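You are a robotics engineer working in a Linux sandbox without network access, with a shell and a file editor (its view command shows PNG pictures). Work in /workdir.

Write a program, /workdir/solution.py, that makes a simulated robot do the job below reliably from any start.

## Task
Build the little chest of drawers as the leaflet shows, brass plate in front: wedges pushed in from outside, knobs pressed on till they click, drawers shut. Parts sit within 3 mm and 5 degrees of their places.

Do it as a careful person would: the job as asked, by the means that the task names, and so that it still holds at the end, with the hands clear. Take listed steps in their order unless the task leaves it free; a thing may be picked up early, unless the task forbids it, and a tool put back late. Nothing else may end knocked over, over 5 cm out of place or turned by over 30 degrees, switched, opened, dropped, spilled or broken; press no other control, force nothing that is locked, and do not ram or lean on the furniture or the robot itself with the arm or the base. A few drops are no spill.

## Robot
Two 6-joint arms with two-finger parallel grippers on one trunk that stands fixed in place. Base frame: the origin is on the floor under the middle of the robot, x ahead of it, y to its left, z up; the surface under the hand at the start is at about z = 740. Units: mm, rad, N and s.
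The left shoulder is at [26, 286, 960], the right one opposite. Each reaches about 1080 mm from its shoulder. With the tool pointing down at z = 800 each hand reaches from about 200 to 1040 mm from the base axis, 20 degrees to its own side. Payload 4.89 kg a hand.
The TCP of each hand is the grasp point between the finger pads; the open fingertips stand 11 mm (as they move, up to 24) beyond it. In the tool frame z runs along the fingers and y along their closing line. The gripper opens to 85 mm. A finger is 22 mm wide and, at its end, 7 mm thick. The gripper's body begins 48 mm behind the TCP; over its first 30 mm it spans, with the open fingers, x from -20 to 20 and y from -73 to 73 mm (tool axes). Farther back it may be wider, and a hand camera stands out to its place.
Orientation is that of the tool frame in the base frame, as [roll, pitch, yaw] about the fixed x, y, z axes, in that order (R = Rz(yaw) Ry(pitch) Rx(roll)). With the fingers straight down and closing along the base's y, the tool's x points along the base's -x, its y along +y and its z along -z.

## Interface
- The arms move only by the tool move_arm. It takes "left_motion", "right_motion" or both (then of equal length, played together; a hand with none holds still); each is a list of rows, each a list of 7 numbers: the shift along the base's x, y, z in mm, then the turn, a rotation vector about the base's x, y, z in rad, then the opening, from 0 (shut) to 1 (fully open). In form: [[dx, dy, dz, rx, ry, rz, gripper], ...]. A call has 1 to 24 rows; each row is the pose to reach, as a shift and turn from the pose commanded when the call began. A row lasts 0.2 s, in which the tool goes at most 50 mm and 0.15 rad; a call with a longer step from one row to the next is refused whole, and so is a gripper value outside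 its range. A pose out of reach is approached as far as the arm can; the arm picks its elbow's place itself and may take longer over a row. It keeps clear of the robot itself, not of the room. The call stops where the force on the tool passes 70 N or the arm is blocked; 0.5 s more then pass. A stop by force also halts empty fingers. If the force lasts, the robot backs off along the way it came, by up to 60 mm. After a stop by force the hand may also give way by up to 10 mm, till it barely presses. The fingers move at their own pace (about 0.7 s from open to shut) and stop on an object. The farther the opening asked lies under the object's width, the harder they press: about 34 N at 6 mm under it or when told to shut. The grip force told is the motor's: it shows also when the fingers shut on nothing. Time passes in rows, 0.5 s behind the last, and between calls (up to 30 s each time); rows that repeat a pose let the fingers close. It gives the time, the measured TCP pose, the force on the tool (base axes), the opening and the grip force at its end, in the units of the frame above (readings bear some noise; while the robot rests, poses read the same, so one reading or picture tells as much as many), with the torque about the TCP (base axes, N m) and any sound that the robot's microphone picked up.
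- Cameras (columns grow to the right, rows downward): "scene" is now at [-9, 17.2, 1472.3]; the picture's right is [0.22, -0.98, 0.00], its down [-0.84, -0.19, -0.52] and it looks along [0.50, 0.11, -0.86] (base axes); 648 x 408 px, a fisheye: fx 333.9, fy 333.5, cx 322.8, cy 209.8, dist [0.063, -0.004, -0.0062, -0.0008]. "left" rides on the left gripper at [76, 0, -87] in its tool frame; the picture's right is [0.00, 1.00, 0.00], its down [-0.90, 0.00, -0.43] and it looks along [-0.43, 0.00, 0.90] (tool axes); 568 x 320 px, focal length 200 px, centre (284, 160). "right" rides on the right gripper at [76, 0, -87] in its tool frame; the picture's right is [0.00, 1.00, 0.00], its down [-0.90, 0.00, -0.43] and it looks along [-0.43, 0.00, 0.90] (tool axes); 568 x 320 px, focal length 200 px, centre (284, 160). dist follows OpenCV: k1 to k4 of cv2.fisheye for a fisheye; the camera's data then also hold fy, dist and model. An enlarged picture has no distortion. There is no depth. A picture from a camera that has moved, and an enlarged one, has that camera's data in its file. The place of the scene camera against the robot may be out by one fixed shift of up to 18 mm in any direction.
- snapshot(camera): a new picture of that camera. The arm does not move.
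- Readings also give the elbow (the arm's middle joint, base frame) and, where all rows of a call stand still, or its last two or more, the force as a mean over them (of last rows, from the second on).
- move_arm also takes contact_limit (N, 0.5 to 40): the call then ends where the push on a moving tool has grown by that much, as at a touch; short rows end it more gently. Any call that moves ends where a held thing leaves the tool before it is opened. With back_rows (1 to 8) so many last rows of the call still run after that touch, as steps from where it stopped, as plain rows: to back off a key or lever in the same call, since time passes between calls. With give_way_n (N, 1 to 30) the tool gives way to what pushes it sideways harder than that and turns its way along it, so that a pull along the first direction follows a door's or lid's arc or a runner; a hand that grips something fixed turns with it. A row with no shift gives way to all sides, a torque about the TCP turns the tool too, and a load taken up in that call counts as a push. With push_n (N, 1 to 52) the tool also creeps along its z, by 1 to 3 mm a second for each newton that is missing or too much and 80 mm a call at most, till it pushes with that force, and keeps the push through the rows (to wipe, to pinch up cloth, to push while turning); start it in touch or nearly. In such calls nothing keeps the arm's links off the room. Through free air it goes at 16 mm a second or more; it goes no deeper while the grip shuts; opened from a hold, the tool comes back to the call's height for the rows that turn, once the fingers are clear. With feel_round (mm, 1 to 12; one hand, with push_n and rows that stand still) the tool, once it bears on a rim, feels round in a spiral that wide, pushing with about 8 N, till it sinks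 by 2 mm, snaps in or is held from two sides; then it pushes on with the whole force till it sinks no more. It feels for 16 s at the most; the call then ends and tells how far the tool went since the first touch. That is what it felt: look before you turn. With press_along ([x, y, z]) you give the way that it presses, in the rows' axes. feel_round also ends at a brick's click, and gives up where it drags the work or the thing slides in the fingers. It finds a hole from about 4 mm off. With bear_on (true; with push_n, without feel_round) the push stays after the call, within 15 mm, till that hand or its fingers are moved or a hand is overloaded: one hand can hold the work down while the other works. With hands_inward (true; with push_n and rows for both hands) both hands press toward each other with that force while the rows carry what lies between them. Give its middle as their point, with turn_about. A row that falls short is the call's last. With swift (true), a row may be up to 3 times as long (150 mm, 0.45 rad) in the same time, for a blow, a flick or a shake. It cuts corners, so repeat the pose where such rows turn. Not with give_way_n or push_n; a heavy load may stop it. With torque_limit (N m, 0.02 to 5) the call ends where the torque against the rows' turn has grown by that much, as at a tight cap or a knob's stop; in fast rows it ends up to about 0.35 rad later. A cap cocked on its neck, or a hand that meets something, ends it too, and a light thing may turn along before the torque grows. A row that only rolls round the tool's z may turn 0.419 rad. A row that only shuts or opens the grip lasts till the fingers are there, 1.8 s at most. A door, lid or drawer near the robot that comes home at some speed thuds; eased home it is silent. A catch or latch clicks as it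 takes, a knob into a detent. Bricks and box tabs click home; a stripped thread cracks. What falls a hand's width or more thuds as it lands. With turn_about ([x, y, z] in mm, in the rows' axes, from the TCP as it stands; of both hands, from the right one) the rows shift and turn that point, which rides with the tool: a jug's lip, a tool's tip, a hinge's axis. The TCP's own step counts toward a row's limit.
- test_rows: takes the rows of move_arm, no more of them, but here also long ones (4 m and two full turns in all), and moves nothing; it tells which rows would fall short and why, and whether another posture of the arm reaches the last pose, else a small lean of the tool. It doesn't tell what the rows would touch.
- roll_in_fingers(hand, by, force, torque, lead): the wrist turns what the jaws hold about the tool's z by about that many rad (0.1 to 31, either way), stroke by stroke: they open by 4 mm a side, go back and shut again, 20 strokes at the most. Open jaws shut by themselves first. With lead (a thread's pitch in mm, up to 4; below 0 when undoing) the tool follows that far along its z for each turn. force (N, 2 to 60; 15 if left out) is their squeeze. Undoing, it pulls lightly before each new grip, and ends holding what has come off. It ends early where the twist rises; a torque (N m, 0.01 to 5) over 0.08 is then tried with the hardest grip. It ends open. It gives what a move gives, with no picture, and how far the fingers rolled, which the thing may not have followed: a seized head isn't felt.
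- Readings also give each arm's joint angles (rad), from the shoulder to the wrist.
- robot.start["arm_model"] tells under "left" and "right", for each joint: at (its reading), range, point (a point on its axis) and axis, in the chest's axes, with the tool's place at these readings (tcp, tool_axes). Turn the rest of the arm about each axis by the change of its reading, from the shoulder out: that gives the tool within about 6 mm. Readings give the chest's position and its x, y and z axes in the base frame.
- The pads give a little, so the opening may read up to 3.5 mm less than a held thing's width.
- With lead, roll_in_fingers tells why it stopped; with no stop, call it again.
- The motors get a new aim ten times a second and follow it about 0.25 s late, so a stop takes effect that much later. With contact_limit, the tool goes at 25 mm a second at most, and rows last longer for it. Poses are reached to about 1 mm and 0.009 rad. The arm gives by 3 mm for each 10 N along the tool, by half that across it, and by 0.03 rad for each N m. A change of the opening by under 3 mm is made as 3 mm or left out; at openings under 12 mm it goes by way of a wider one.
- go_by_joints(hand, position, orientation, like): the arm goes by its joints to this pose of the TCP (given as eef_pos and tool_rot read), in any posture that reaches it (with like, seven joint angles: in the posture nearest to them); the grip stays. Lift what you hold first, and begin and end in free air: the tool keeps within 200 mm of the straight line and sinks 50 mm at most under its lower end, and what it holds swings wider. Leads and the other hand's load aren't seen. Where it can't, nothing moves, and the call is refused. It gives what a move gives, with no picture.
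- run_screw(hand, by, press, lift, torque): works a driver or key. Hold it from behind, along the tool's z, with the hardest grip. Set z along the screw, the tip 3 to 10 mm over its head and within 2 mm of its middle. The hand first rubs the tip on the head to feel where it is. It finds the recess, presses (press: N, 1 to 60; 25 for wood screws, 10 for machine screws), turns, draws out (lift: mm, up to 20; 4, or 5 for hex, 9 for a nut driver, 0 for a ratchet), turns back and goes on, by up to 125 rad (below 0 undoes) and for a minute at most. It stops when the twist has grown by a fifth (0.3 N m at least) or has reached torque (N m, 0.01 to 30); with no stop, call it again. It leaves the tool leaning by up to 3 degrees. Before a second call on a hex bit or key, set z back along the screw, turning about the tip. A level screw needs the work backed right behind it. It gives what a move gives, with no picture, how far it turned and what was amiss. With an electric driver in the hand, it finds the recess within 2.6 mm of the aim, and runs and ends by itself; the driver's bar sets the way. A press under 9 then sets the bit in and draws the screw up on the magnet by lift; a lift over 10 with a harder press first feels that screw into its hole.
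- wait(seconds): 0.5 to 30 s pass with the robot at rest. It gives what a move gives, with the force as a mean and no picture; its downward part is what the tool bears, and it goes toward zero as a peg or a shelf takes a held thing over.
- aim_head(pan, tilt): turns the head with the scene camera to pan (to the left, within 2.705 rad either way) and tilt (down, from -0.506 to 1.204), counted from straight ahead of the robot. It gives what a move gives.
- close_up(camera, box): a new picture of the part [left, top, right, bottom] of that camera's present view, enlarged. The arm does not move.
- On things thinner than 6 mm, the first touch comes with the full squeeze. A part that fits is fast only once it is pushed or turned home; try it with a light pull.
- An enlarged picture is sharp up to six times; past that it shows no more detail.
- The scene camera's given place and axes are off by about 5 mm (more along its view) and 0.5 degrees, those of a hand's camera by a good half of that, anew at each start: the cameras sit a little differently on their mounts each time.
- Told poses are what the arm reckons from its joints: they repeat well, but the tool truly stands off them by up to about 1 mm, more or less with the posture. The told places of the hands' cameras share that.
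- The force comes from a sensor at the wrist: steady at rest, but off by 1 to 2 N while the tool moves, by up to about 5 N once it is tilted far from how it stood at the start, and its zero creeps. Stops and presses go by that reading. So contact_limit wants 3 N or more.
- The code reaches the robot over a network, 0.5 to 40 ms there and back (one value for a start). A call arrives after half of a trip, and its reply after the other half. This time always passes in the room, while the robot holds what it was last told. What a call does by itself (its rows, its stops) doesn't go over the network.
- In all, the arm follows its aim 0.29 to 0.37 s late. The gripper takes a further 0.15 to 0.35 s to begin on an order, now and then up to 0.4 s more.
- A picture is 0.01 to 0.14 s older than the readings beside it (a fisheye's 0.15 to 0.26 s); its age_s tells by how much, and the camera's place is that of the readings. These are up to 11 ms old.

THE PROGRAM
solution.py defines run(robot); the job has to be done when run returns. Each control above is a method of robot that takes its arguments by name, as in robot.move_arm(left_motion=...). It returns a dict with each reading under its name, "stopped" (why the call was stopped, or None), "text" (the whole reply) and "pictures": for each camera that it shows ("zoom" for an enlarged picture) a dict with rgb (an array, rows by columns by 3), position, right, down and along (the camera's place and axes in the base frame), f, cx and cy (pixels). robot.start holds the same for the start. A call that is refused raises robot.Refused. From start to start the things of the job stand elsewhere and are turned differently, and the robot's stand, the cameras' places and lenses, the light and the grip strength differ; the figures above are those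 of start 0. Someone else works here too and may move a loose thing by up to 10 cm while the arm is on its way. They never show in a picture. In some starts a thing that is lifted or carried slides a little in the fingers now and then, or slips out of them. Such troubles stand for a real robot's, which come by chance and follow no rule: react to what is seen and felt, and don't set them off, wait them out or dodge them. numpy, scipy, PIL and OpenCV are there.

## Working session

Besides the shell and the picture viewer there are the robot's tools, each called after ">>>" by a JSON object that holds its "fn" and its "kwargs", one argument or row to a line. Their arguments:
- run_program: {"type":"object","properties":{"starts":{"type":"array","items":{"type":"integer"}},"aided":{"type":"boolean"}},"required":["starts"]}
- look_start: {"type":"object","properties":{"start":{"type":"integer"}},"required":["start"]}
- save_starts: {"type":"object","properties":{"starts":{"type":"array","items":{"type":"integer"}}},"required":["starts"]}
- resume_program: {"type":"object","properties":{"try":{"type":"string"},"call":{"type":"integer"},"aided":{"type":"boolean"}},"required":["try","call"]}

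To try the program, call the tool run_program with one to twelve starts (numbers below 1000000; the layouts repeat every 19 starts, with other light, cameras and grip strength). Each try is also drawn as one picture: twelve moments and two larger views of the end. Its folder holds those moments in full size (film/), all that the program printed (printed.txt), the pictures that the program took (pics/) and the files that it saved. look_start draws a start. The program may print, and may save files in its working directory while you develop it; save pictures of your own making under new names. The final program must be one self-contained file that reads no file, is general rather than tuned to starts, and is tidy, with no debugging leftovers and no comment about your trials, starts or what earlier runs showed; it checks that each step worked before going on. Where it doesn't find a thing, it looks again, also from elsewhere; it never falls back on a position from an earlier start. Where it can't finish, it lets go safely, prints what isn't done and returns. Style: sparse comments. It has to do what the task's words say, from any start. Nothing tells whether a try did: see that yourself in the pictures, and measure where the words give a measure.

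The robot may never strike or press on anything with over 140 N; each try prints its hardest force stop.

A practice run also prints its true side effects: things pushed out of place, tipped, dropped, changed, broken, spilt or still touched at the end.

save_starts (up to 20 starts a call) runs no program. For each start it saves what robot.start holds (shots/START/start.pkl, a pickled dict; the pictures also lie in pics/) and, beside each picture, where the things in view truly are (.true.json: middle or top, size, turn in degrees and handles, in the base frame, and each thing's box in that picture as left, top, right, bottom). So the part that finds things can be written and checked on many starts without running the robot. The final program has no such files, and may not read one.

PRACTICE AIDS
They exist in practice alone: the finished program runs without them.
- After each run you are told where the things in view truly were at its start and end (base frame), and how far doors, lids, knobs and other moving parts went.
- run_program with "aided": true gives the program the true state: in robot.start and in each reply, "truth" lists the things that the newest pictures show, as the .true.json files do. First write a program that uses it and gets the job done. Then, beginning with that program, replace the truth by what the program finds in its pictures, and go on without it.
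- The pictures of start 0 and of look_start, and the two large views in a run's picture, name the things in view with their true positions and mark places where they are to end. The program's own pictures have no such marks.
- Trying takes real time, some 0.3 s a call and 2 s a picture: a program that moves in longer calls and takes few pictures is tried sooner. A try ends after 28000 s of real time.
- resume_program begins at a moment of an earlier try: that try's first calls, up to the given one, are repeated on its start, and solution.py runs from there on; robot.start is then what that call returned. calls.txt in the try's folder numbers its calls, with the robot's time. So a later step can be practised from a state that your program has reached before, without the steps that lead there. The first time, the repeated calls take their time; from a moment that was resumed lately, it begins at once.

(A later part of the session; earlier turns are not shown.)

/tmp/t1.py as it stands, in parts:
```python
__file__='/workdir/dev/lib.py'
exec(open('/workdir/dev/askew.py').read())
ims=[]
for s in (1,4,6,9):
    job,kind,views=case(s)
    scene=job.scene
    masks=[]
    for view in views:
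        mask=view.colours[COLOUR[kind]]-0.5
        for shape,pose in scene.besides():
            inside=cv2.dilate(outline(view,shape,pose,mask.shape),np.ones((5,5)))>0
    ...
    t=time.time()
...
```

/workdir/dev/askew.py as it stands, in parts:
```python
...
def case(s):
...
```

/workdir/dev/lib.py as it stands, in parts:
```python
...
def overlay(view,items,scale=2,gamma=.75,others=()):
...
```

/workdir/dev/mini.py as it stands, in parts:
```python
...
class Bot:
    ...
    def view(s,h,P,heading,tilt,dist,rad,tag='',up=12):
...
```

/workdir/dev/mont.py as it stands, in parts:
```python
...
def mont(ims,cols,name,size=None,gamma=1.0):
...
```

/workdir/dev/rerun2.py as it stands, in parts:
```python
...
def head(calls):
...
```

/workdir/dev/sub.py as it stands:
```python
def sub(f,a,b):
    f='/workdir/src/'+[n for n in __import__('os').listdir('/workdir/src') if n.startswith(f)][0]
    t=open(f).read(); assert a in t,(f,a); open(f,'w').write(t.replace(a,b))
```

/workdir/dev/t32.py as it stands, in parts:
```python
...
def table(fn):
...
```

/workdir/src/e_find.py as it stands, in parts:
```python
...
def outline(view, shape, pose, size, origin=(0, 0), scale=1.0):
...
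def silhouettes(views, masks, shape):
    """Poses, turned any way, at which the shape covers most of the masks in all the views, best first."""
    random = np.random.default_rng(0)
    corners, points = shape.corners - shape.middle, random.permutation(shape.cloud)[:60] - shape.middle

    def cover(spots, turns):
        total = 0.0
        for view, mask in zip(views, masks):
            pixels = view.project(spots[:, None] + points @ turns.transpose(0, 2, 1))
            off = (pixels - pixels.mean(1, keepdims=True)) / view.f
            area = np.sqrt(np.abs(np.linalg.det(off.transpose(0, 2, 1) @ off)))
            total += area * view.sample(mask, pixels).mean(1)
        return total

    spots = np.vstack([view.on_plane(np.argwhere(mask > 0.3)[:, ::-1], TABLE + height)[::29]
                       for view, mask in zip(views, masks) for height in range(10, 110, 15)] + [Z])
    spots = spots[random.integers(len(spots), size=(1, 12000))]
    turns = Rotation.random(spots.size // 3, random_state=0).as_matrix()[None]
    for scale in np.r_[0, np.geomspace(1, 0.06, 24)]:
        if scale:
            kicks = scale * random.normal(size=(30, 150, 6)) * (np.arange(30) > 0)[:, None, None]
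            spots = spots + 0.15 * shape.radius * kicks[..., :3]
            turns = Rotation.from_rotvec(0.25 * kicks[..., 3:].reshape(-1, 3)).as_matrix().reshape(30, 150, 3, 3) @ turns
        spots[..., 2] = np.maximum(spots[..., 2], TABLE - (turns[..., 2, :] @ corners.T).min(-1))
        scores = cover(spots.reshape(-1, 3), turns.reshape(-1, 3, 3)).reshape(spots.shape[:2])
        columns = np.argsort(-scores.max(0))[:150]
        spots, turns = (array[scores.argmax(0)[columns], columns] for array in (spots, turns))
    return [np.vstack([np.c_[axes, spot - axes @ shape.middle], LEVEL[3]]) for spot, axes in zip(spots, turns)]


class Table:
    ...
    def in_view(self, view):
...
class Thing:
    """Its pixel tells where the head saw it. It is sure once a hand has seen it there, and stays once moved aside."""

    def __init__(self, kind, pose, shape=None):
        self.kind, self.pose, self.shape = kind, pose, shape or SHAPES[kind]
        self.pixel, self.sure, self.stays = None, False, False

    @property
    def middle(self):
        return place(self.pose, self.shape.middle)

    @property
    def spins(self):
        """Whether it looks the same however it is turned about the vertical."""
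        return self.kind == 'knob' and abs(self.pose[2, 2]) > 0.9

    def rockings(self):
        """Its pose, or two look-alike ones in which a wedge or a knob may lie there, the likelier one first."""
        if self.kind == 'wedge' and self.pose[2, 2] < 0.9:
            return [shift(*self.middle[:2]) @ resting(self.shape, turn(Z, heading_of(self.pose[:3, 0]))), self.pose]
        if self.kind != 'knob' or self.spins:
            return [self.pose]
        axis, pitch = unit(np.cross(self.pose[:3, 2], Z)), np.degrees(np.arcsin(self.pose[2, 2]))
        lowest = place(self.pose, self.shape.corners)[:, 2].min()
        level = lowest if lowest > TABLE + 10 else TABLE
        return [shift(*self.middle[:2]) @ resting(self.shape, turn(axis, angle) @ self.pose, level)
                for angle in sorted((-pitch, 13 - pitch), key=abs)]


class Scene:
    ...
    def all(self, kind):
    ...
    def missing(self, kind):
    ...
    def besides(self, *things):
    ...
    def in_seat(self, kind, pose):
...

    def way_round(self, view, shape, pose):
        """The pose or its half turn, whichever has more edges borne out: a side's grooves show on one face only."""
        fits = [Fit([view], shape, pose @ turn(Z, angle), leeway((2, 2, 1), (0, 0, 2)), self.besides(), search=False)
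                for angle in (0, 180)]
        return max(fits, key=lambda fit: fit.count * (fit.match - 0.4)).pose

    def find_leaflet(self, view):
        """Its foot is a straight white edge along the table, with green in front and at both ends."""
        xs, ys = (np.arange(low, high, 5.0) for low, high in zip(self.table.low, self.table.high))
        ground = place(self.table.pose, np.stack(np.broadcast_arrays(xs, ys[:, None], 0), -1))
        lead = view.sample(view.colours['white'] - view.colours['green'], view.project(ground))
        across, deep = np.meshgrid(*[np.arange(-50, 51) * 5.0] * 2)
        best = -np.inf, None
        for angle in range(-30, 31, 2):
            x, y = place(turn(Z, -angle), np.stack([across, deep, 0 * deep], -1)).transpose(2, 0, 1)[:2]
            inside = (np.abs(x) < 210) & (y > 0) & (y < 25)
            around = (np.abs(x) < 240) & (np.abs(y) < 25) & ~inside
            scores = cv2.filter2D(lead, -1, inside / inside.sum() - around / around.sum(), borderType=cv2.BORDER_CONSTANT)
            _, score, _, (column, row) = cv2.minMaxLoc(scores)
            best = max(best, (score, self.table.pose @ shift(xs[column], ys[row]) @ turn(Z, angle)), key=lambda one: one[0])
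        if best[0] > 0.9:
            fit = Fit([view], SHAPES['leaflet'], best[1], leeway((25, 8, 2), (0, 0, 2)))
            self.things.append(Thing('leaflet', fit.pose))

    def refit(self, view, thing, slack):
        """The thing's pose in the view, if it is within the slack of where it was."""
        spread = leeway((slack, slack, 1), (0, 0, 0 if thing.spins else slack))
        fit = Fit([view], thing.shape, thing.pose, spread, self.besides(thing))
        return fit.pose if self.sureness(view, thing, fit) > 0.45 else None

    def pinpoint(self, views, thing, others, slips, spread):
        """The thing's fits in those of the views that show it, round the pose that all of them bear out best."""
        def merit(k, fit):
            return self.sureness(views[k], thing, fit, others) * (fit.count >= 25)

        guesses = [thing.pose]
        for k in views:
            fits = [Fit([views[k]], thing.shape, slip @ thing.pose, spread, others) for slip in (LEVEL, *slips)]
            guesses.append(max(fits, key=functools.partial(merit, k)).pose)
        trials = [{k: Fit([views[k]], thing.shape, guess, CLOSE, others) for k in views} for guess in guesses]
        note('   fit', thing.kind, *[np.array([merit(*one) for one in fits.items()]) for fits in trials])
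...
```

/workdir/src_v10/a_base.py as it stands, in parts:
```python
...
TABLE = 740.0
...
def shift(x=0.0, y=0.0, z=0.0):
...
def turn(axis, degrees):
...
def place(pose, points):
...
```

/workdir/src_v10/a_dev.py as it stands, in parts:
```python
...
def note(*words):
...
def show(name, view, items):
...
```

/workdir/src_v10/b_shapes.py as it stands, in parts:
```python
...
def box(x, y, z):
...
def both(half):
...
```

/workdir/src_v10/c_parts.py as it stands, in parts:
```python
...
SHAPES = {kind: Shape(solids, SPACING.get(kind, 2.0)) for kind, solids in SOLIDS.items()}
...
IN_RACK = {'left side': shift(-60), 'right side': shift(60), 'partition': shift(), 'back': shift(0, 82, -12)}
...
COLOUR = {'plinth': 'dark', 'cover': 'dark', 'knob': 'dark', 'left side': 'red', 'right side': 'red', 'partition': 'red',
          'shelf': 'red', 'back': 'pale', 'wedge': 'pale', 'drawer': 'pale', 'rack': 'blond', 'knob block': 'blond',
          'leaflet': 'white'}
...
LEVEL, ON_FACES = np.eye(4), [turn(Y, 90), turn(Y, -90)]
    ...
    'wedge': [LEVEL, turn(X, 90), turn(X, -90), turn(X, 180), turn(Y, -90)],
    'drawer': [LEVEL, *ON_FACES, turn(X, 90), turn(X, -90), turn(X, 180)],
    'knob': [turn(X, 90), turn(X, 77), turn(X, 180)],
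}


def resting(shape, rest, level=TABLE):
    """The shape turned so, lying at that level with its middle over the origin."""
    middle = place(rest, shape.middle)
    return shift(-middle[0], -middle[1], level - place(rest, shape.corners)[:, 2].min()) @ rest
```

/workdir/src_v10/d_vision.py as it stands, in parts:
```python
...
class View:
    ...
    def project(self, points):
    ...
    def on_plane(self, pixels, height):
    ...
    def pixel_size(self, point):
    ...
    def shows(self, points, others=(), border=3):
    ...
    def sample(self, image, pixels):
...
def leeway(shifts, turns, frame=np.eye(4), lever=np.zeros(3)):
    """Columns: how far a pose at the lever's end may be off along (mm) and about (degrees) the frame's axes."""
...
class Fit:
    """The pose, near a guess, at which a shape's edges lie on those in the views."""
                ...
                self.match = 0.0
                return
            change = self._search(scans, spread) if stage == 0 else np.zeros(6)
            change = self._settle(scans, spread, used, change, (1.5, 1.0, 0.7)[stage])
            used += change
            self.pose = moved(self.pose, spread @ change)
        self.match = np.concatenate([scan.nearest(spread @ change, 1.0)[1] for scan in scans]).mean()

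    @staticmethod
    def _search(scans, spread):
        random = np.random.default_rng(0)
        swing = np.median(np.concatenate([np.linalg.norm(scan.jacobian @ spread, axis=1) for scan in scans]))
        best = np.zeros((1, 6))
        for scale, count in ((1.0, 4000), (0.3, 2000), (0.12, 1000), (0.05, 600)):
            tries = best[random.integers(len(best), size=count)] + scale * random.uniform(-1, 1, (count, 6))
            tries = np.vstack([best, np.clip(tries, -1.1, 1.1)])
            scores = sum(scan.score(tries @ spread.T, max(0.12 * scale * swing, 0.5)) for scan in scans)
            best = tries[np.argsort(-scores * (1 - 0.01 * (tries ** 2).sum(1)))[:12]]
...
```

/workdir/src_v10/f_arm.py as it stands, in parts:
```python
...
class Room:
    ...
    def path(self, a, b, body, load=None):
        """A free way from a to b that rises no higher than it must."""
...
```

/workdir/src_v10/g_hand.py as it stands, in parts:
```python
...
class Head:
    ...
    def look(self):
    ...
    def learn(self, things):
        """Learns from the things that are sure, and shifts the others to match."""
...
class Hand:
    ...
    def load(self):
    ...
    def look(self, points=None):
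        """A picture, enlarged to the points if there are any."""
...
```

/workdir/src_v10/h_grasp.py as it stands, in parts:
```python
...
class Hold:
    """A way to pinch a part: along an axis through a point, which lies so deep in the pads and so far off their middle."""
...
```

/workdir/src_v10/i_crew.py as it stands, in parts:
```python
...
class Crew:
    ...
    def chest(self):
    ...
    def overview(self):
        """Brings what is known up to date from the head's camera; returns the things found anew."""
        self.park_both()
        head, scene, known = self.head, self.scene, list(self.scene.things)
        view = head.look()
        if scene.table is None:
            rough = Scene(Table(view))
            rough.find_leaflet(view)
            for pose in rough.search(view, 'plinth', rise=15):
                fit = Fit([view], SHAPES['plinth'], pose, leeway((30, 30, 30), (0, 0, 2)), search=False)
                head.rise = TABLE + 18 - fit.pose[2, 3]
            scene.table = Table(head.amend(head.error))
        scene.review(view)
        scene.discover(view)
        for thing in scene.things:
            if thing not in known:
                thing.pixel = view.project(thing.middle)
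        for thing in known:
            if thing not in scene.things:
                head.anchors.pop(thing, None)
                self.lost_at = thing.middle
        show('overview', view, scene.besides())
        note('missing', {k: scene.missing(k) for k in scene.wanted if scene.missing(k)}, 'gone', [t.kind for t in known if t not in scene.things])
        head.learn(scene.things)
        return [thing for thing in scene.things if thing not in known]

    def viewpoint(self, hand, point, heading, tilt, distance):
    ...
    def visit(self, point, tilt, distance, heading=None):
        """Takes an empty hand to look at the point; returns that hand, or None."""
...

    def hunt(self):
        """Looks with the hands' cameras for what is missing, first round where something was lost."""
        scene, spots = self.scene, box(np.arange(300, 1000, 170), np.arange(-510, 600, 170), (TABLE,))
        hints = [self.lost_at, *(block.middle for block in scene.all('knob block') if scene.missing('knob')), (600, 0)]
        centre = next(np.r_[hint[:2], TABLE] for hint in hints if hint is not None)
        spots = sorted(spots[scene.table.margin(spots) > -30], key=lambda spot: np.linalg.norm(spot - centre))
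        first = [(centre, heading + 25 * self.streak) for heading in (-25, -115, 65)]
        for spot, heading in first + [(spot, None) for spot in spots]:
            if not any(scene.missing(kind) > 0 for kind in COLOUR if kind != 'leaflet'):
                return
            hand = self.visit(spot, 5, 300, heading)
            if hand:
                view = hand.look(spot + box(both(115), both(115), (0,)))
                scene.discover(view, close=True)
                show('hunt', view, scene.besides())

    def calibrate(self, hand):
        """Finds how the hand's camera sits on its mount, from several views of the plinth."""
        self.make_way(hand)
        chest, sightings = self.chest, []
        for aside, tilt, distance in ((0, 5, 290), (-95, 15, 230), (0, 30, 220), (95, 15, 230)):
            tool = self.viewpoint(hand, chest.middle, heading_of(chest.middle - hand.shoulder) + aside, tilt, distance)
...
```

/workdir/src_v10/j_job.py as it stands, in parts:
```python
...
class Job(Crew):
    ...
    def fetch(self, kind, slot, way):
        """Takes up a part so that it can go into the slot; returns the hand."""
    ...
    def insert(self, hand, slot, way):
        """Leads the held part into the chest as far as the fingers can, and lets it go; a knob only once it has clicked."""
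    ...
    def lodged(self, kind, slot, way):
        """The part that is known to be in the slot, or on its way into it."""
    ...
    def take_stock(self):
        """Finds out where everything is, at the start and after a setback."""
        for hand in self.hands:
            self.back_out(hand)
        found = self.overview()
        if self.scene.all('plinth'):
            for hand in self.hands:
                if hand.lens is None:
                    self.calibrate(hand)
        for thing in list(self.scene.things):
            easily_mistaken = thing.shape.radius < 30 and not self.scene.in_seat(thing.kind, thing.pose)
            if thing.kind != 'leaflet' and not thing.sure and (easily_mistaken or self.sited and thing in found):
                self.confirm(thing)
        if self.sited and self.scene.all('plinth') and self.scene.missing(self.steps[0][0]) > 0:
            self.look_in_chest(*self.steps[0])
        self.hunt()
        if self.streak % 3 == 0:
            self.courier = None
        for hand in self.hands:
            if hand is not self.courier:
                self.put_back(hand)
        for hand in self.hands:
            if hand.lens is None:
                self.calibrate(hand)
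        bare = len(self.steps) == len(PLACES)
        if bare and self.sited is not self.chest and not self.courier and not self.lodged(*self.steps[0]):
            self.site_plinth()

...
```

View /tmp/m1.png

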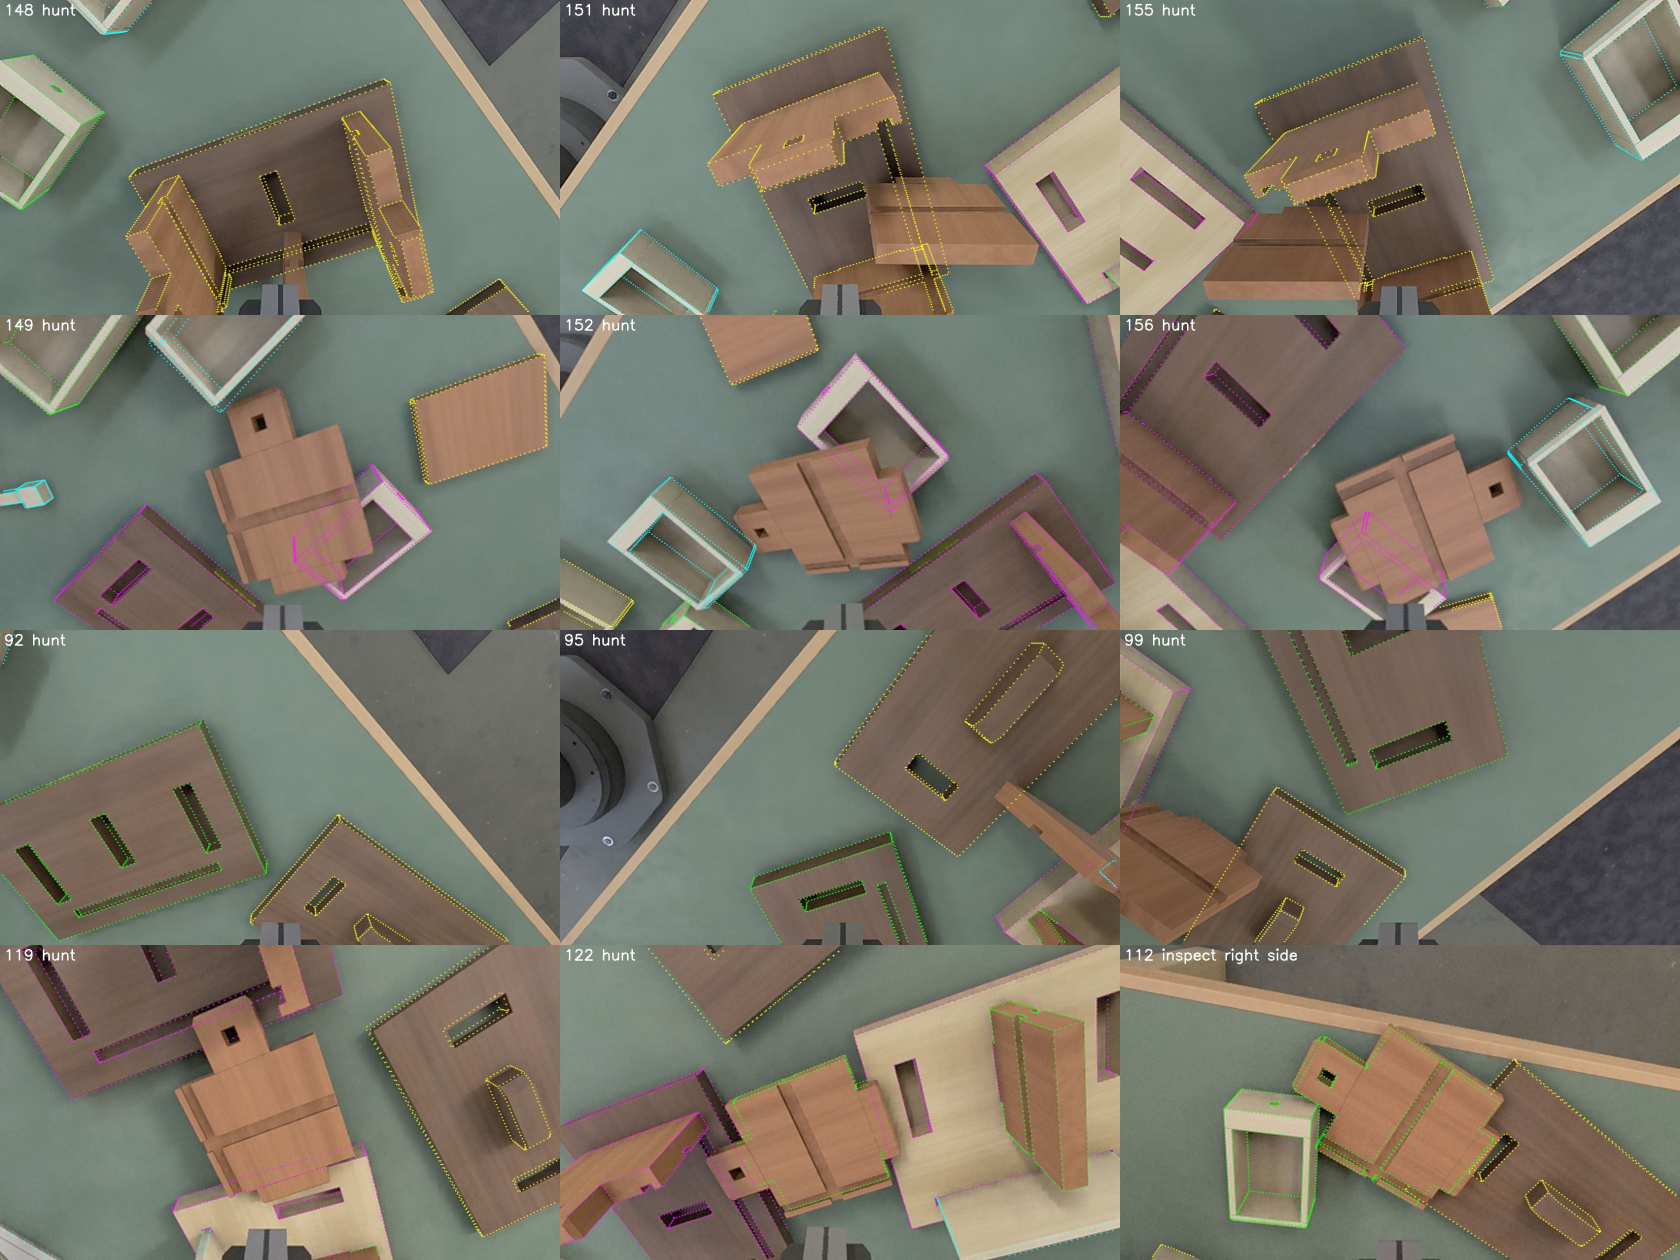

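```bash
cd /workdir && sed -i '1i import sys; sys.path.insert(0,"/workdir/dev")' dev/askew.py && python3 /tmp/t1.py
```

```text
1 3.407428026199341 [array([748., 209., 857.]), array([735., 200., 836.]), array([746., 207., 858.]), array([740., 207., 852.]), array([735., 199., 837.]), array([739., 212., 843.])]
4 2.928523063659668 [array([558.,  41., 767.]), array([557.,  41., 767.]), array([558.,  41., 767.]), array([557.,  41., 766.]), array([557.,  43., 768.]), array([557.,  43., 767.])]
6 2.9270949363708496 [array([797.,  91., 887.]), array([805., 103., 878.]), array([834., 133., 832.]), array([835., 132., 832.]), array([830., 128., 835.]), array([835., 134., 831.])]
9 1.9950592517852783 [array([767., 268., 763.]), array([767., 269., 764.]), array([767., 269., 763.]), array([767., 268., 764.]), array([767., 269., 764.]), array([767., 268., 761.])]
```

View /tmp/m1.png

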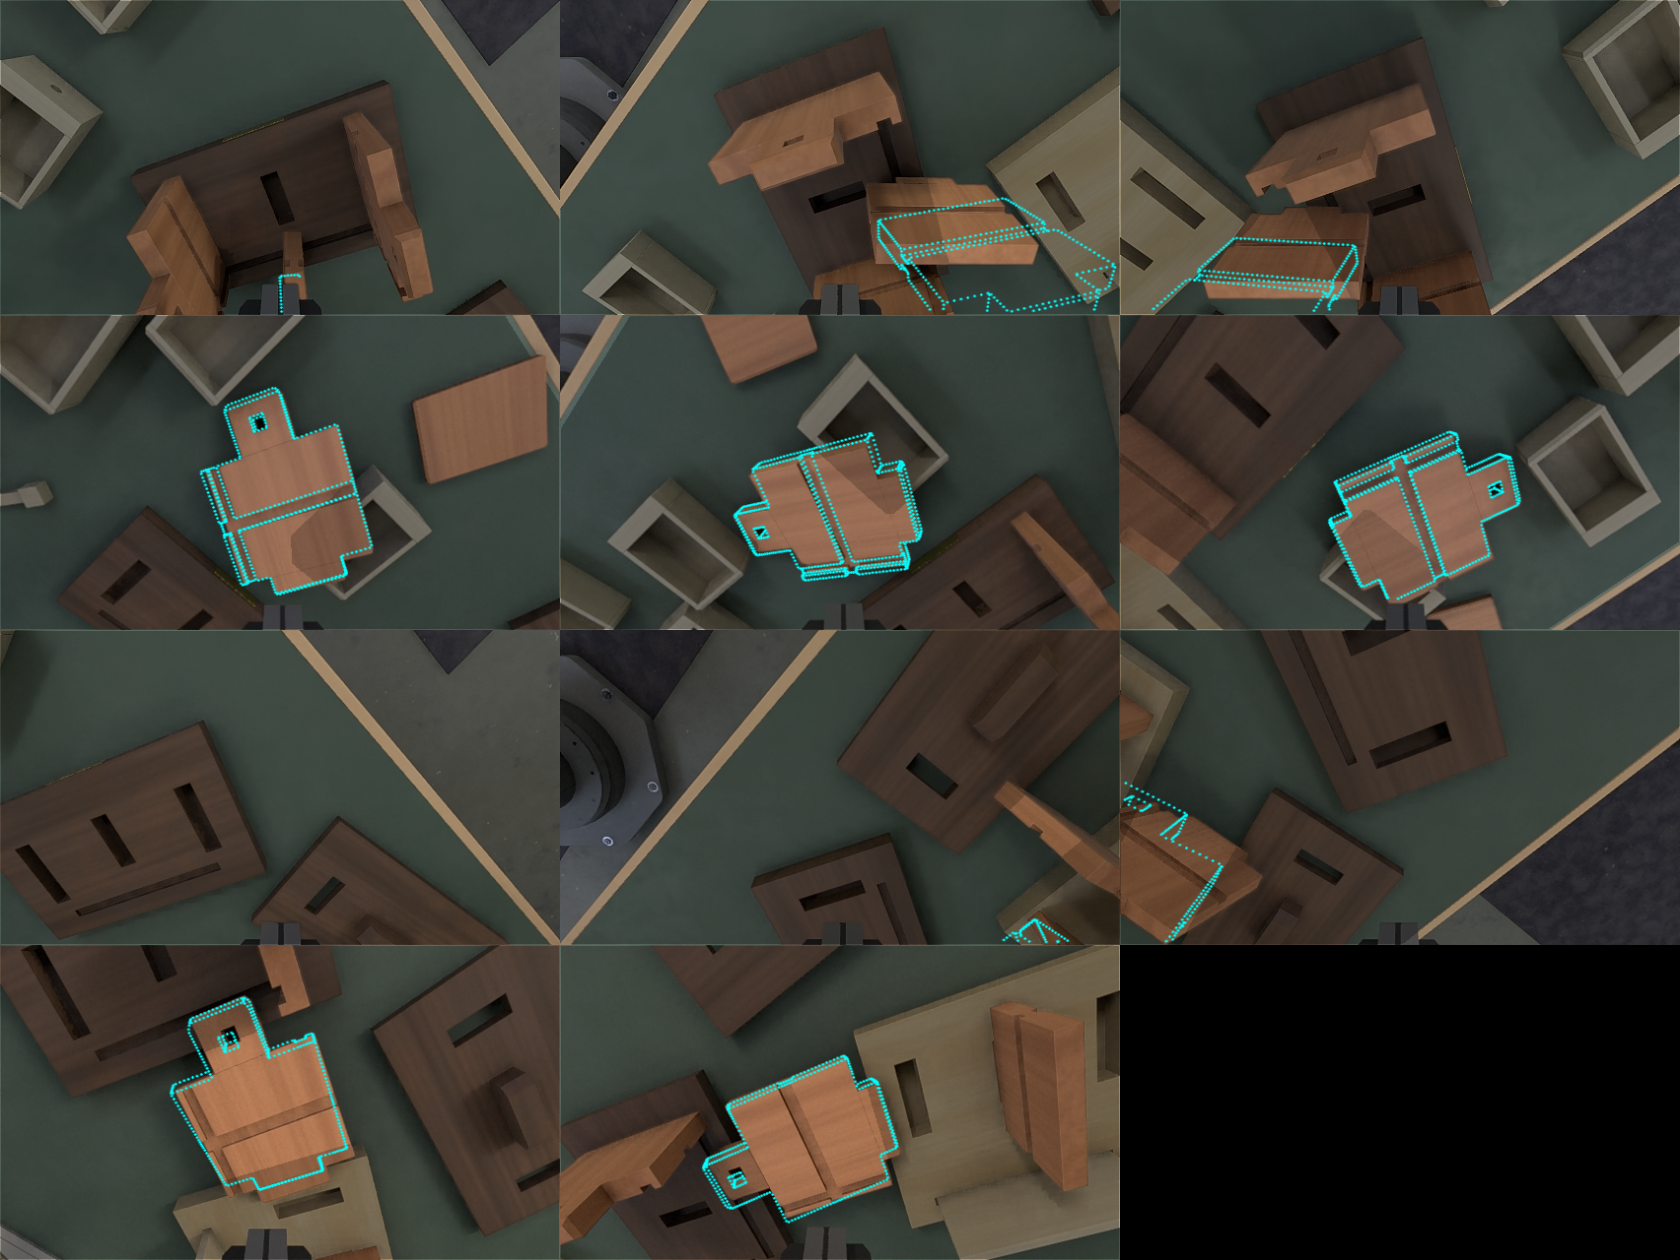

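```bash
cd /workdir && python3 - <<'EOF'
import sys
sys.path.insert(0,'dev')
from sub import sub
sub('e_', '''            off = (pixels - pixels.mean(1, keepdims=True)) / view.f
''', '''            off = (pixels - pixels.mean(1, keepdims=True)) * ((spots - view.eye) @ view.pose[:3, 2:3] / view.f)[:, None]
''')
sub('e_', '''        spots[..., 2] = np.maximum(spots[..., 2], TABLE - (turns[..., 2, :] @ corners.T).min(-1))
''', '''        grounded = TABLE - (turns[..., 2, :] @ corners.T).min(-1)
        spots[..., 2] = np.clip(spots[..., 2], grounded, grounded + 40)
''')
sub('e_', '''    def way_round(self, view, shape, pose):
        """The pose or its half turn, whichever has more edges borne out: a side's grooves show on one face only."""
        fits = [Fit([view], shape, pose @ turn(Z, angle), leeway((2, 2, 1), (0, 0, 2)), self.besides(), search=False)
                for angle in (0, 180)]
        return max(fits, key=lambda fit: fit.count * (fit.match - 0.4)).pose
''', '''    def way_round(self, view, shape, pose):
        """The pose or its half turn, whichever has more edges borne out: a side's grooves show on one face only."""
        fits = [Fit([view], shape, pose @ turn(Z, angle), leeway((2, 2, 1), (0, 0, 2)), self.besides(), search=False)
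                for angle in (0, 180)]
        return max(fits, key=lambda fit: fit.borne_out).pose

    def unexplained(self, view, kind):
        """For each pixel, how much it speaks for (up to 0.5) or against a part of the kind that is not yet known."""
        mask = np.pad(view.colours[COLOUR[kind]][1:-1, 1:-1] - 0.5, 1)
        doubtful = 1 - self.table.in_view(view)
        for thing in self.things:
            members = self.built if thing.kind == 'plinth' else [(thing.shape, LEVEL)]
            for shape, seat in members:
                skin = place(thing.pose @ seat, shape.skin[::1 + len(shape.skin) // 100])
                skin = skin[view.shows(skin, self.besides(thing))]
                if len(skin) and view.sample(mask, view.project(skin)[None]).mean() > -0.2:
                    doubtful |= cv2.dilate(outline(view, shape, thing.pose @ seat, mask.shape), np.ones((7, 7)))
        mask[doubtful > 0] = mask[doubtful > 0].clip(max=0)
        mask[outline(view, *view.blockers[0][:2], mask.shape) > 0] = 0
        return mask

    def search_askew(self, views, kind, guesses=()):
        """The pose of a part that may lean on others or stand on its edge, from several views of it, or None."""
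        shape, distinct = SHAPES[kind], list(guesses)
        for pose in silhouettes(views, [self.unexplained(view, kind) for view in views], shape):
            if len(distinct) < 6 and all(cdist(*(place(one, shape.corners) for one in (pose, other))).min(1).max() > 12
                                         for other in distinct):
                distinct.append(pose)
        flips = [shift(*shape.middle) @ turn(axis, 180) @ shift(*-shape.middle) for axis in (0 * X, X, Y, Z)]
        best = None
        for starts in (distinct, flips):
            fits = []
            for start in starts:
                pose = best.pose @ start if best else start
                spread = leeway((8, 8, 8), (8, 8, 8), lever=pose[:3, 3] - place(pose, shape.middle))
                fits.append(Fit(views, shape, pose, spread, self.besides()))
            best = max(fits, key=lambda fit: fit.borne_out)
            note('  askew', kind, np.array([fit.match for fit in fits]), np.array([fit.borne_out for fit in fits]).round())
        sureness = sorted(self.sureness(view, Thing(kind, best.pose), best) for view in views)
        note('  askew', np.array(sureness), place(best.pose, shape.middle), best.pose[2, :3])
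        return best.pose if sureness[-2] > 0.5 else None
''')
sub('d_', '''    @staticmethod
    def _search(''', '''    @property
    def borne_out(self):
        """How many more of its edge points the pictures show than chance would."""
        return self.count * (self.match - 0.4)

    @staticmethod
    def _search(''')
EOF
cat > /tmp/t1.py <<'EOF'
__file__='/workdir/dev/lib.py'
exec(open('/workdir/dev/askew.py').read())
ims=[]
for s in (1,4,6,9):
    job,kind,views=case(s)
    scene=job.scene
    t=time.time()
    pose=scene.search_askew(views,kind)
    print(s,time.time()-t)
    for v in views:
        m=scene.unexplained(v,kind)
        v.rgb=(v.rgb*(0.8+0.6*m[...,None])).clip(0,255)
        ims.append(overlay(v,[(SHAPES[kind],pose)] if pose is not None else [],1))
mont(ims,3,'/tmp/m1.png',560)
EOF
python3 /tmp/t1.py
```

```text
1 4.732627630233765
4 4.764486312866211
6 3.8847014904022217
9 3.237698554992676
-171.]
  askew partition [0.79 0.38 0.39 0.79] [278. -21.  -5. 278.]
  askew [0.79 0.79 0.79] [734.38 207.22 804.86] [ 0. -0.  1.]
  askew right side [0.7  0.69 0.48 0.69 0.3  0.62] [ 459.  459.   87.  292. -102.  342.]
  askew right side [0.7  0.21 0.32 0.68] [ 459. -301.  -86.  289.]
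  askew [0.7 0.7 0.7] [557.69  41.88 768.98] [-0.93 -0.16 -0.32]
  askew left side [0.15 0.17 0.17 0.25 0.17 0.29] [-134. -110. -104.  -43. -120.  -29.]
  askew left side [0.33 0.37 0.3  0.25] [-21.  -9. -40. -64.]
  askew [0.   0.37 0.37] [823.38 137.48 810.4 ] [-0.01  0.61  0.79]
  askew right side [0.76 0.75 0.75 0.76 0.76 0.75] [228. 354. 355. 229. 234. 355.]
  askew right side [0.76 0.26 0.39 0.76] [ 364. -140.  -10.  229.]
  askew [0.76 0.76] [766.67 271.   766.62] [-1.   -0.01 -0.03]
```

View /tmp/m1.png

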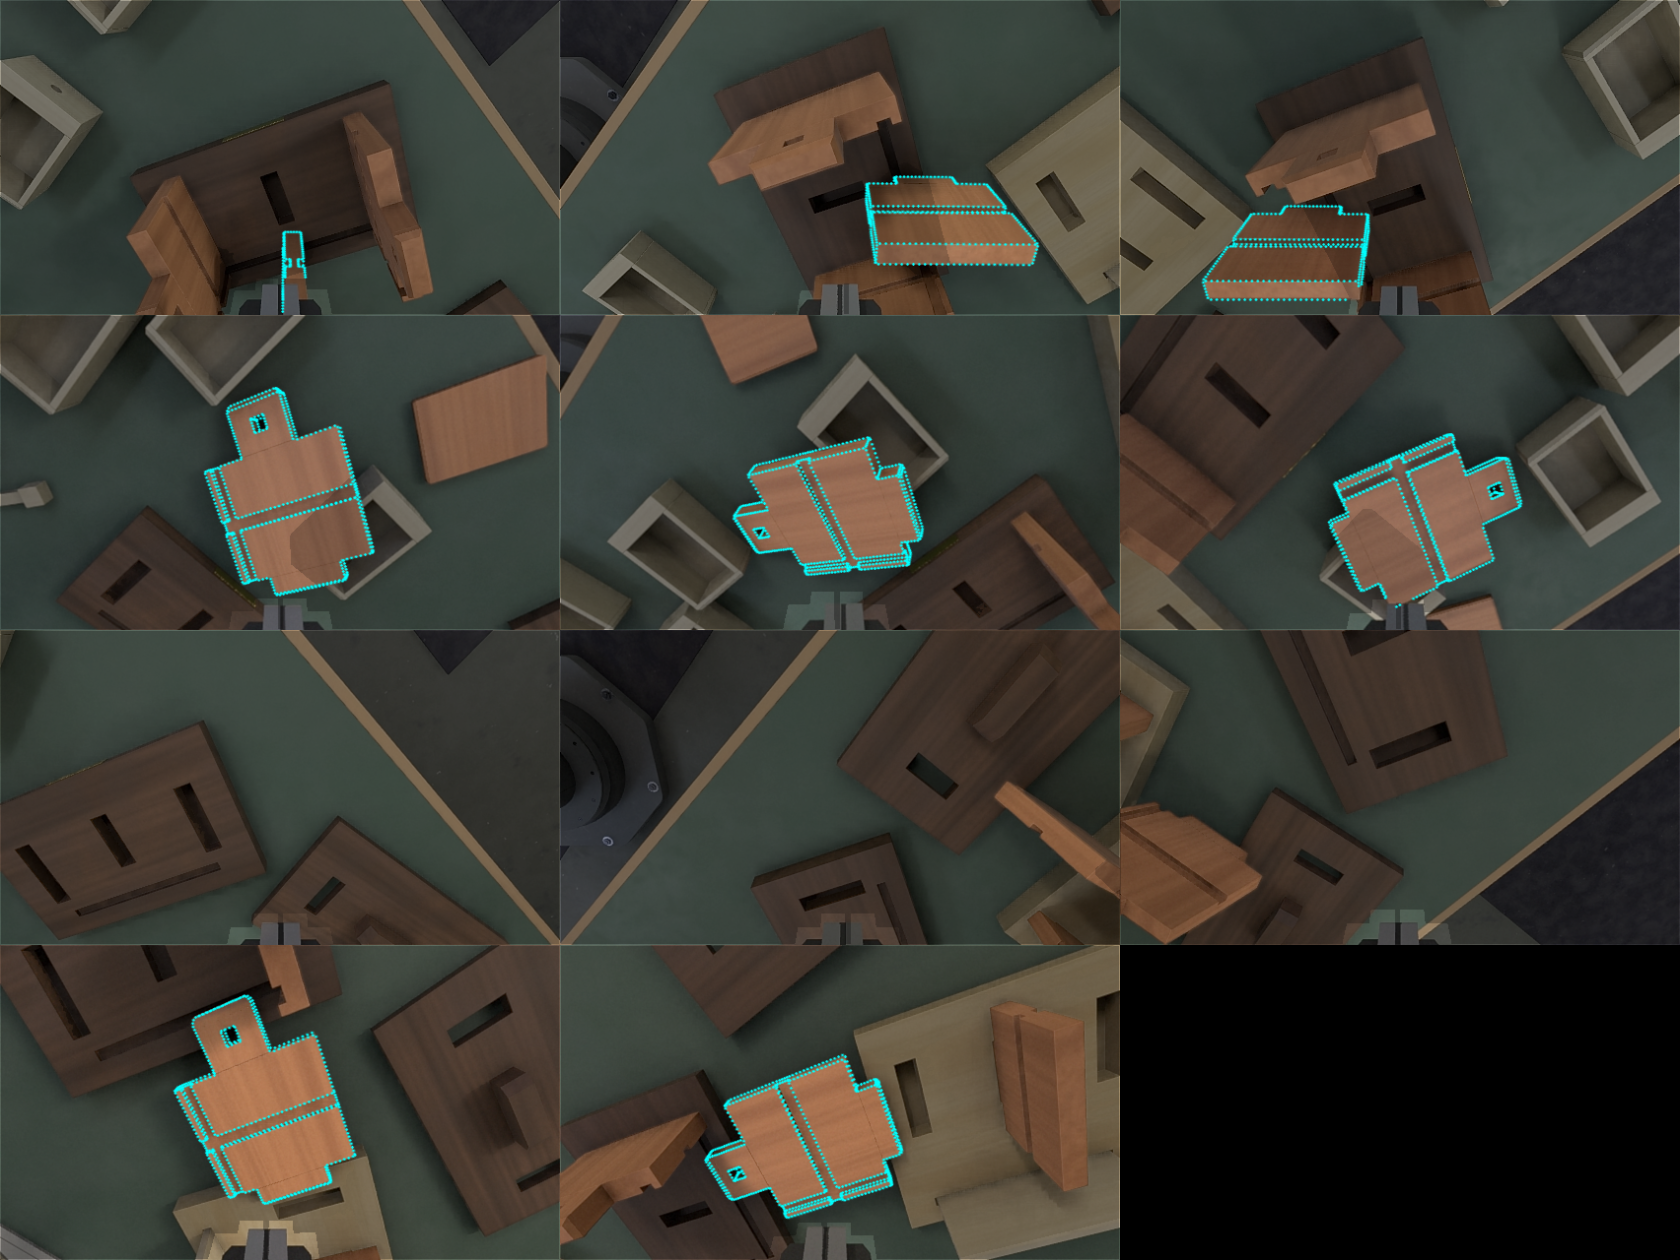

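```bash
cd /workdir && python3 - <<'EOF'
import sys,re
sys.path.insert(0,'dev')
from sub import sub
t=open('src/e_find.py').read()
a=t.index('    def unexplained(self'); b=t.index('    def find_leaflet')
t=t[:a]+'''    def unexplained(self, view, kind, *without):
        """How much each pixel speaks for, or below zero against, a part of the kind besides the known things."""
        mask, doubtful = np.pad(view.colours[COLOUR[kind]][1:-1, 1:-1] - 0.5, 1), 1 - self.table.in_view(view)
        known = self.besides(*without, *self.all('plinth'))
        known += [(shape, chest.pose @ slot) for chest in self.all('plinth') for shape, slot in self.built]
        for shape, pose in known:
            skin = place(pose, shape.skin[::1 + len(shape.skin) // 100])
            skin = skin[view.shows(skin, [other for other in known if other[1] is not pose])]
            if len(skin) and view.sample(mask, view.project(skin)[None]).mean() > -0.2:
                doubtful |= cv2.dilate(outline(view, shape, pose, mask.shape), np.ones((7, 7)))
        return np.where(doubtful, mask.clip(max=0), mask)

    def stray(self, view, kind):
        """A stand-in for a missing part, at the largest patch of its colour that nothing explains, or None."""
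        mask = cv2.morphologyEx((self.unexplained(view, kind) > 0).astype(np.uint8), cv2.MORPH_OPEN, np.ones((9, 9)))
        _, _, stats, middles = cv2.connectedComponentsWithStats(mask)
        for area, middle in sorted(zip(stats[1:, cv2.CC_STAT_AREA], middles[1:].tolist()))[-1:]:
            spot = view.on_plane(middle, TABLE + 30)
            if area * view.pixel_size(spot) ** 2 > 900:
                return Thing(kind, shift(*spot - SHAPES[kind].middle))
        return None

    def search_askew(self, views, thing):
        """The pose of a part that may lean on others or stand on its edge, from several views of it, or None."""
        shape, distinct = thing.shape, [thing.pose]
        for pose in silhouettes(views, [self.unexplained(view, thing.kind, thing) for view in views], shape):
            gaps = [cdist(place(pose, shape.corners), place(other, shape.corners)).min(1).max() for other in distinct]
            if len(distinct) < 8 and min(gaps) > 12:
                distinct.append(pose)

        def fitted(pose):
            spread = leeway((8, 8, 8), (8, 8, 8), lever=pose[:3, 3] - place(pose, shape.middle))
            return Fit(views, shape, pose, spread, self.besides(thing))

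        best = max(map(fitted, distinct), key=lambda fit: fit.borne_out)
        flipped = [best.pose @ shift(*shape.middle) @ turn(axis, 180) @ shift(*-shape.middle) for axis in (X, Y, Z)]
        best = max(best, *map(fitted, flipped), key=lambda fit: fit.borne_out)
        sureness = sorted(self.sureness(view, thing, best) for view in views)
        note('  askew', thing.kind, np.array(sureness), round(best.borne_out), place(best.pose, shape.middle), best.pose[2, :3])
        return best.pose if sureness[-2] > 0.5 else None

'''+t[b:]
open('src/e_find.py','w').write(t)
sub('c_', '''def resting(shape''', '''LARGE = (*IN_RACK, 'cover', 'shelf', 'drawer')


def resting(shape''')
sub('c_', ''' turn(X, 180)],
}


LARGE''', ''' turn(X, 180)],
}
LARGE''')
sub('i_', '''    def hunt(self):''', '''    def size_up(self, thing):
        """Looks at a large part from three sides, since it may lean on others, and keeps it as it is found."""
        views = []
        for heading in (-25, -115, 65):
            hand = self.visit(thing.middle, 5, 240 + thing.shape.radius, heading + 25 * self.streak)
            if hand:
                views.append(hand.look(thing.middle + box(*[both(thing.shape.radius + 15)] * 3)))
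        pose = self.scene.search_askew(views, thing) if len(views) > 1 else None
        for k, view in enumerate(views): show(f'size up {k}', view, [(thing.shape, thing.pose if pose is None else pose)])
        if pose is not None:
            thing.pose, thing.pixel, thing.sure = pose, None, True
            self.scene.things += [] if thing in self.scene.things else [thing]

    def hunt(self):''')
sub('i_', '''        first = [(centre, heading + 25 * self.streak) for heading in (-25, -115, 65)]
''', '''        first, strays = [(centre, heading + 25 * self.streak) for heading in (-25, -115, 65)], []
''')
sub('i_', '''                show('hunt', view, scene.besides())
''', '''                show('hunt', view, scene.besides())
                for kind in LARGE:
                    stray = scene.missing(kind) > 0 and scene.stray(view, kind)
                    if stray and all(np.linalg.norm(stray.middle - other.middle) > 50 for other in strays):
                        strays.append(stray)
                        self.size_up(stray)
''')
sub('j_', '''        found = self.overview()
''', '''        known = list(self.scene.things)
        self.overview()
''')
sub('j_', '''self.sited and thing in found)''', '''self.sited and thing not in known)''')
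sub('j_', '''        self.hunt()
''', '''        self.hunt()
        for thing in self.scene.things:
            loose = self.sited and not self.scene.in_seat(thing.kind, thing.pose) and thing is not self.lodged(*self.steps[0])
            if loose and thing.kind in LARGE and thing not in known:
                self.size_up(thing)
''')
sub('i_', '''; returns the things found anew."""''', '''."""''')
sub('i_', '''        head.learn(scene.things)
        return [thing for thing in scene.things if thing not in known]
''', '''        head.learn(scene.things)
''')
EOF
grep -n "overview()" src/*.py dev/*.py
cat > /tmp/t2.py <<'EOF'
__file__='/workdir/dev/lib.py'
exec(open('/workdir/dev/askew.py').read())
out={}
for s in (1,4,6,9,12):
    job,kind,views=case(s)
    scene=job.scene
    st=[scene.stray(v,kind) for v in views]
    print(s,[None if t is None else t.middle.round() for t in st],flush=True)
    thing=[t for t in st if t][0]
    pose=scene.search_askew(views*(2 if len(views)==1 else 1),thing)
    out[s]=pose
pickle.dump(out,open('/tmp/askew.pkl','wb'))
EOF
python3 /tmp/t2.py | cat
```

```text
src/j_job.py:258:        self.overview()
dev/overview.py:19:    job.overview()
dev/plan.py:14:        r=Robot(seed%19); j=r.job=Jit(r); j.seed=seed; j.overview()
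dev/rerun.py:17:head(range(5,9)); job.overview()
dev/rerun.py:40:    head(range(c,c+4)); found=job.overview(); print('found',[t.kind for t in found]); tell()
dev/rerun2.py:17:head(range(5,9)); job.overview()
dev/rerun2.py:42:        head(range(c,c+4)); lib.NOTES=False; found=job.overview(); lib.NOTES=True; print('found',[t.kind for t in found]); tell()
1 [None, array([753., 185., 770.]), array([750., 236., 770.])]
  askew partition [0.79 0.79 0.79] 278 [734.38 207.22 804.85] [-0.  0.  1.]
4 [array([551.,  35., 770.]), array([566.,  49., 770.]), array([551.,  33., 770.])]
  askew right side [0.7 0.7 0.7] 459 [557.69  41.88 768.98] [-0.94 -0.16 -0.32]
6 [None, array([816., 142., 770.]), array([834., 164., 770.])]
  askew left side [0.   0.35 0.35] -24 [825.62 139.67 806.54] [-0.02 -0.53  0.85]
9 [array([765., 272., 770.]), array([774., 279., 770.])]
  askew right side [0.76 0.76] 364 [766.73 271.01 766.56] [-1.   -0.01 -0.03]
12 [array([541.,  75., 770.])]
  askew right side [0.74 0.74] 341 [555.3   72.56 754.74] [-0.99 -0.   -0.1 ]
```

```bash
cd /workdir && cat > /tmp/t3.py <<'EOF'
__file__='/workdir/dev/lib.py'
exec(open('/workdir/dev/askew.py').read())
out=pickle.load(open('/tmp/askew.pkl','rb'))
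class Moved(Exception): pass
for s in (1,4,9,12):
    job,kind,views=case(s)
    scene=job.scene
    thing=Thing(kind,out[s]); scene.things.append(thing)
    for h in job.hands: h.mishaps.clear()
    def take(plan): raise Moved(f'take {plan.thing.kind} {plan.hand.name} width {plan.hold.width} cost {plan.cost:.1f}')
    def bring(plan,pose): raise Moved(f'bring {plan.thing.kind} {plan.hand.name} width {plan.hold.width} cost {plan.cost:.1f} to {pose[:3,3]} up {pose[2,:3]}')
    job.take,job.bring=take,bring
    t=time.time()
    try: job.fetch(*job.steps[0])
    except (Moved,Failed) as e: print(s,e,round(time.time()-t),flush=True)
EOF
python3 /tmp/t3.py | cat
```

```text
1 take partition left width 12 cost 0.2 0
  rearrange right side inf inf None
  rearrange right side inf 10.13 14.81
4 bring right side right width 36 cost 14.8 to [ 745.5  -399.17  746.  ] up [-1.  0.  0.] 2
9 there is no way to take the right side 1
12 there is no way to take the right side 1
```

```bash
cd /workdir && python3 - <<'EOF'
import sys,re
sys.path.insert(0,'dev')
from sub import sub
sub('h_', '''SIDE_HOLDS = [Hold((0, 0, 102), X, 12, (14, 9)), Hold((0, 0, 100), Y, 36, (4, 1, -2), (0, -4, 4), cost=4)]''',
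'''SIDE_HOLDS = [Hold((0, 0, 102), X, 12, (14, 9)), Hold((0, 0, 100), Y, 36, (4, 1, -2), (0, -4, 4), cost=4),
              Hold((0, 0, -12), Y, 50, (4, 1, -1), (0, -2, 2), cost=6)]''')
sub('h_', '''    'partition': [Hold((0, 0, 70), X, 12, (12, 7)), Hold((0, 0, 68), Y, 80, (4, 1, -2), (0, -4, 4), cost=4)],''',
'''    'partition': [Hold((0, 0, 70), X, 12, (12, 7)), Hold((0, 0, 68), Y, 80, (4, 1, -2), (0, -4, 4), cost=4),
                  Hold((0, 0, 20), Y, 80, (4, 1, -2), (0, -7, 7), cost=6), Hold((0, 0, -12), Y, 40, (4, 1, -1), cost=6)],''')
EOF
python3 /tmp/t3.py | cat
```

```text
1 take partition left width 12 cost 0.2 0
  rearrange right side inf inf None
  rearrange right side inf 10.13 14.81
4 bring right side right width 36 cost 14.8 to [ 745.5  -399.17  746.  ] up [-1.  0.  0.] 3
  rearrange right side inf 9.47 16.33
9 bring right side left width 50 cost 16.3 to [751.92  59.74 749.88] up [-1.   -0.01 -0.03] 3
  rearrange right side inf inf None
  rearrange right side inf 10.06 None
  rearrange right side inf 8.68 None
12 there is no way to take the right side 13
```

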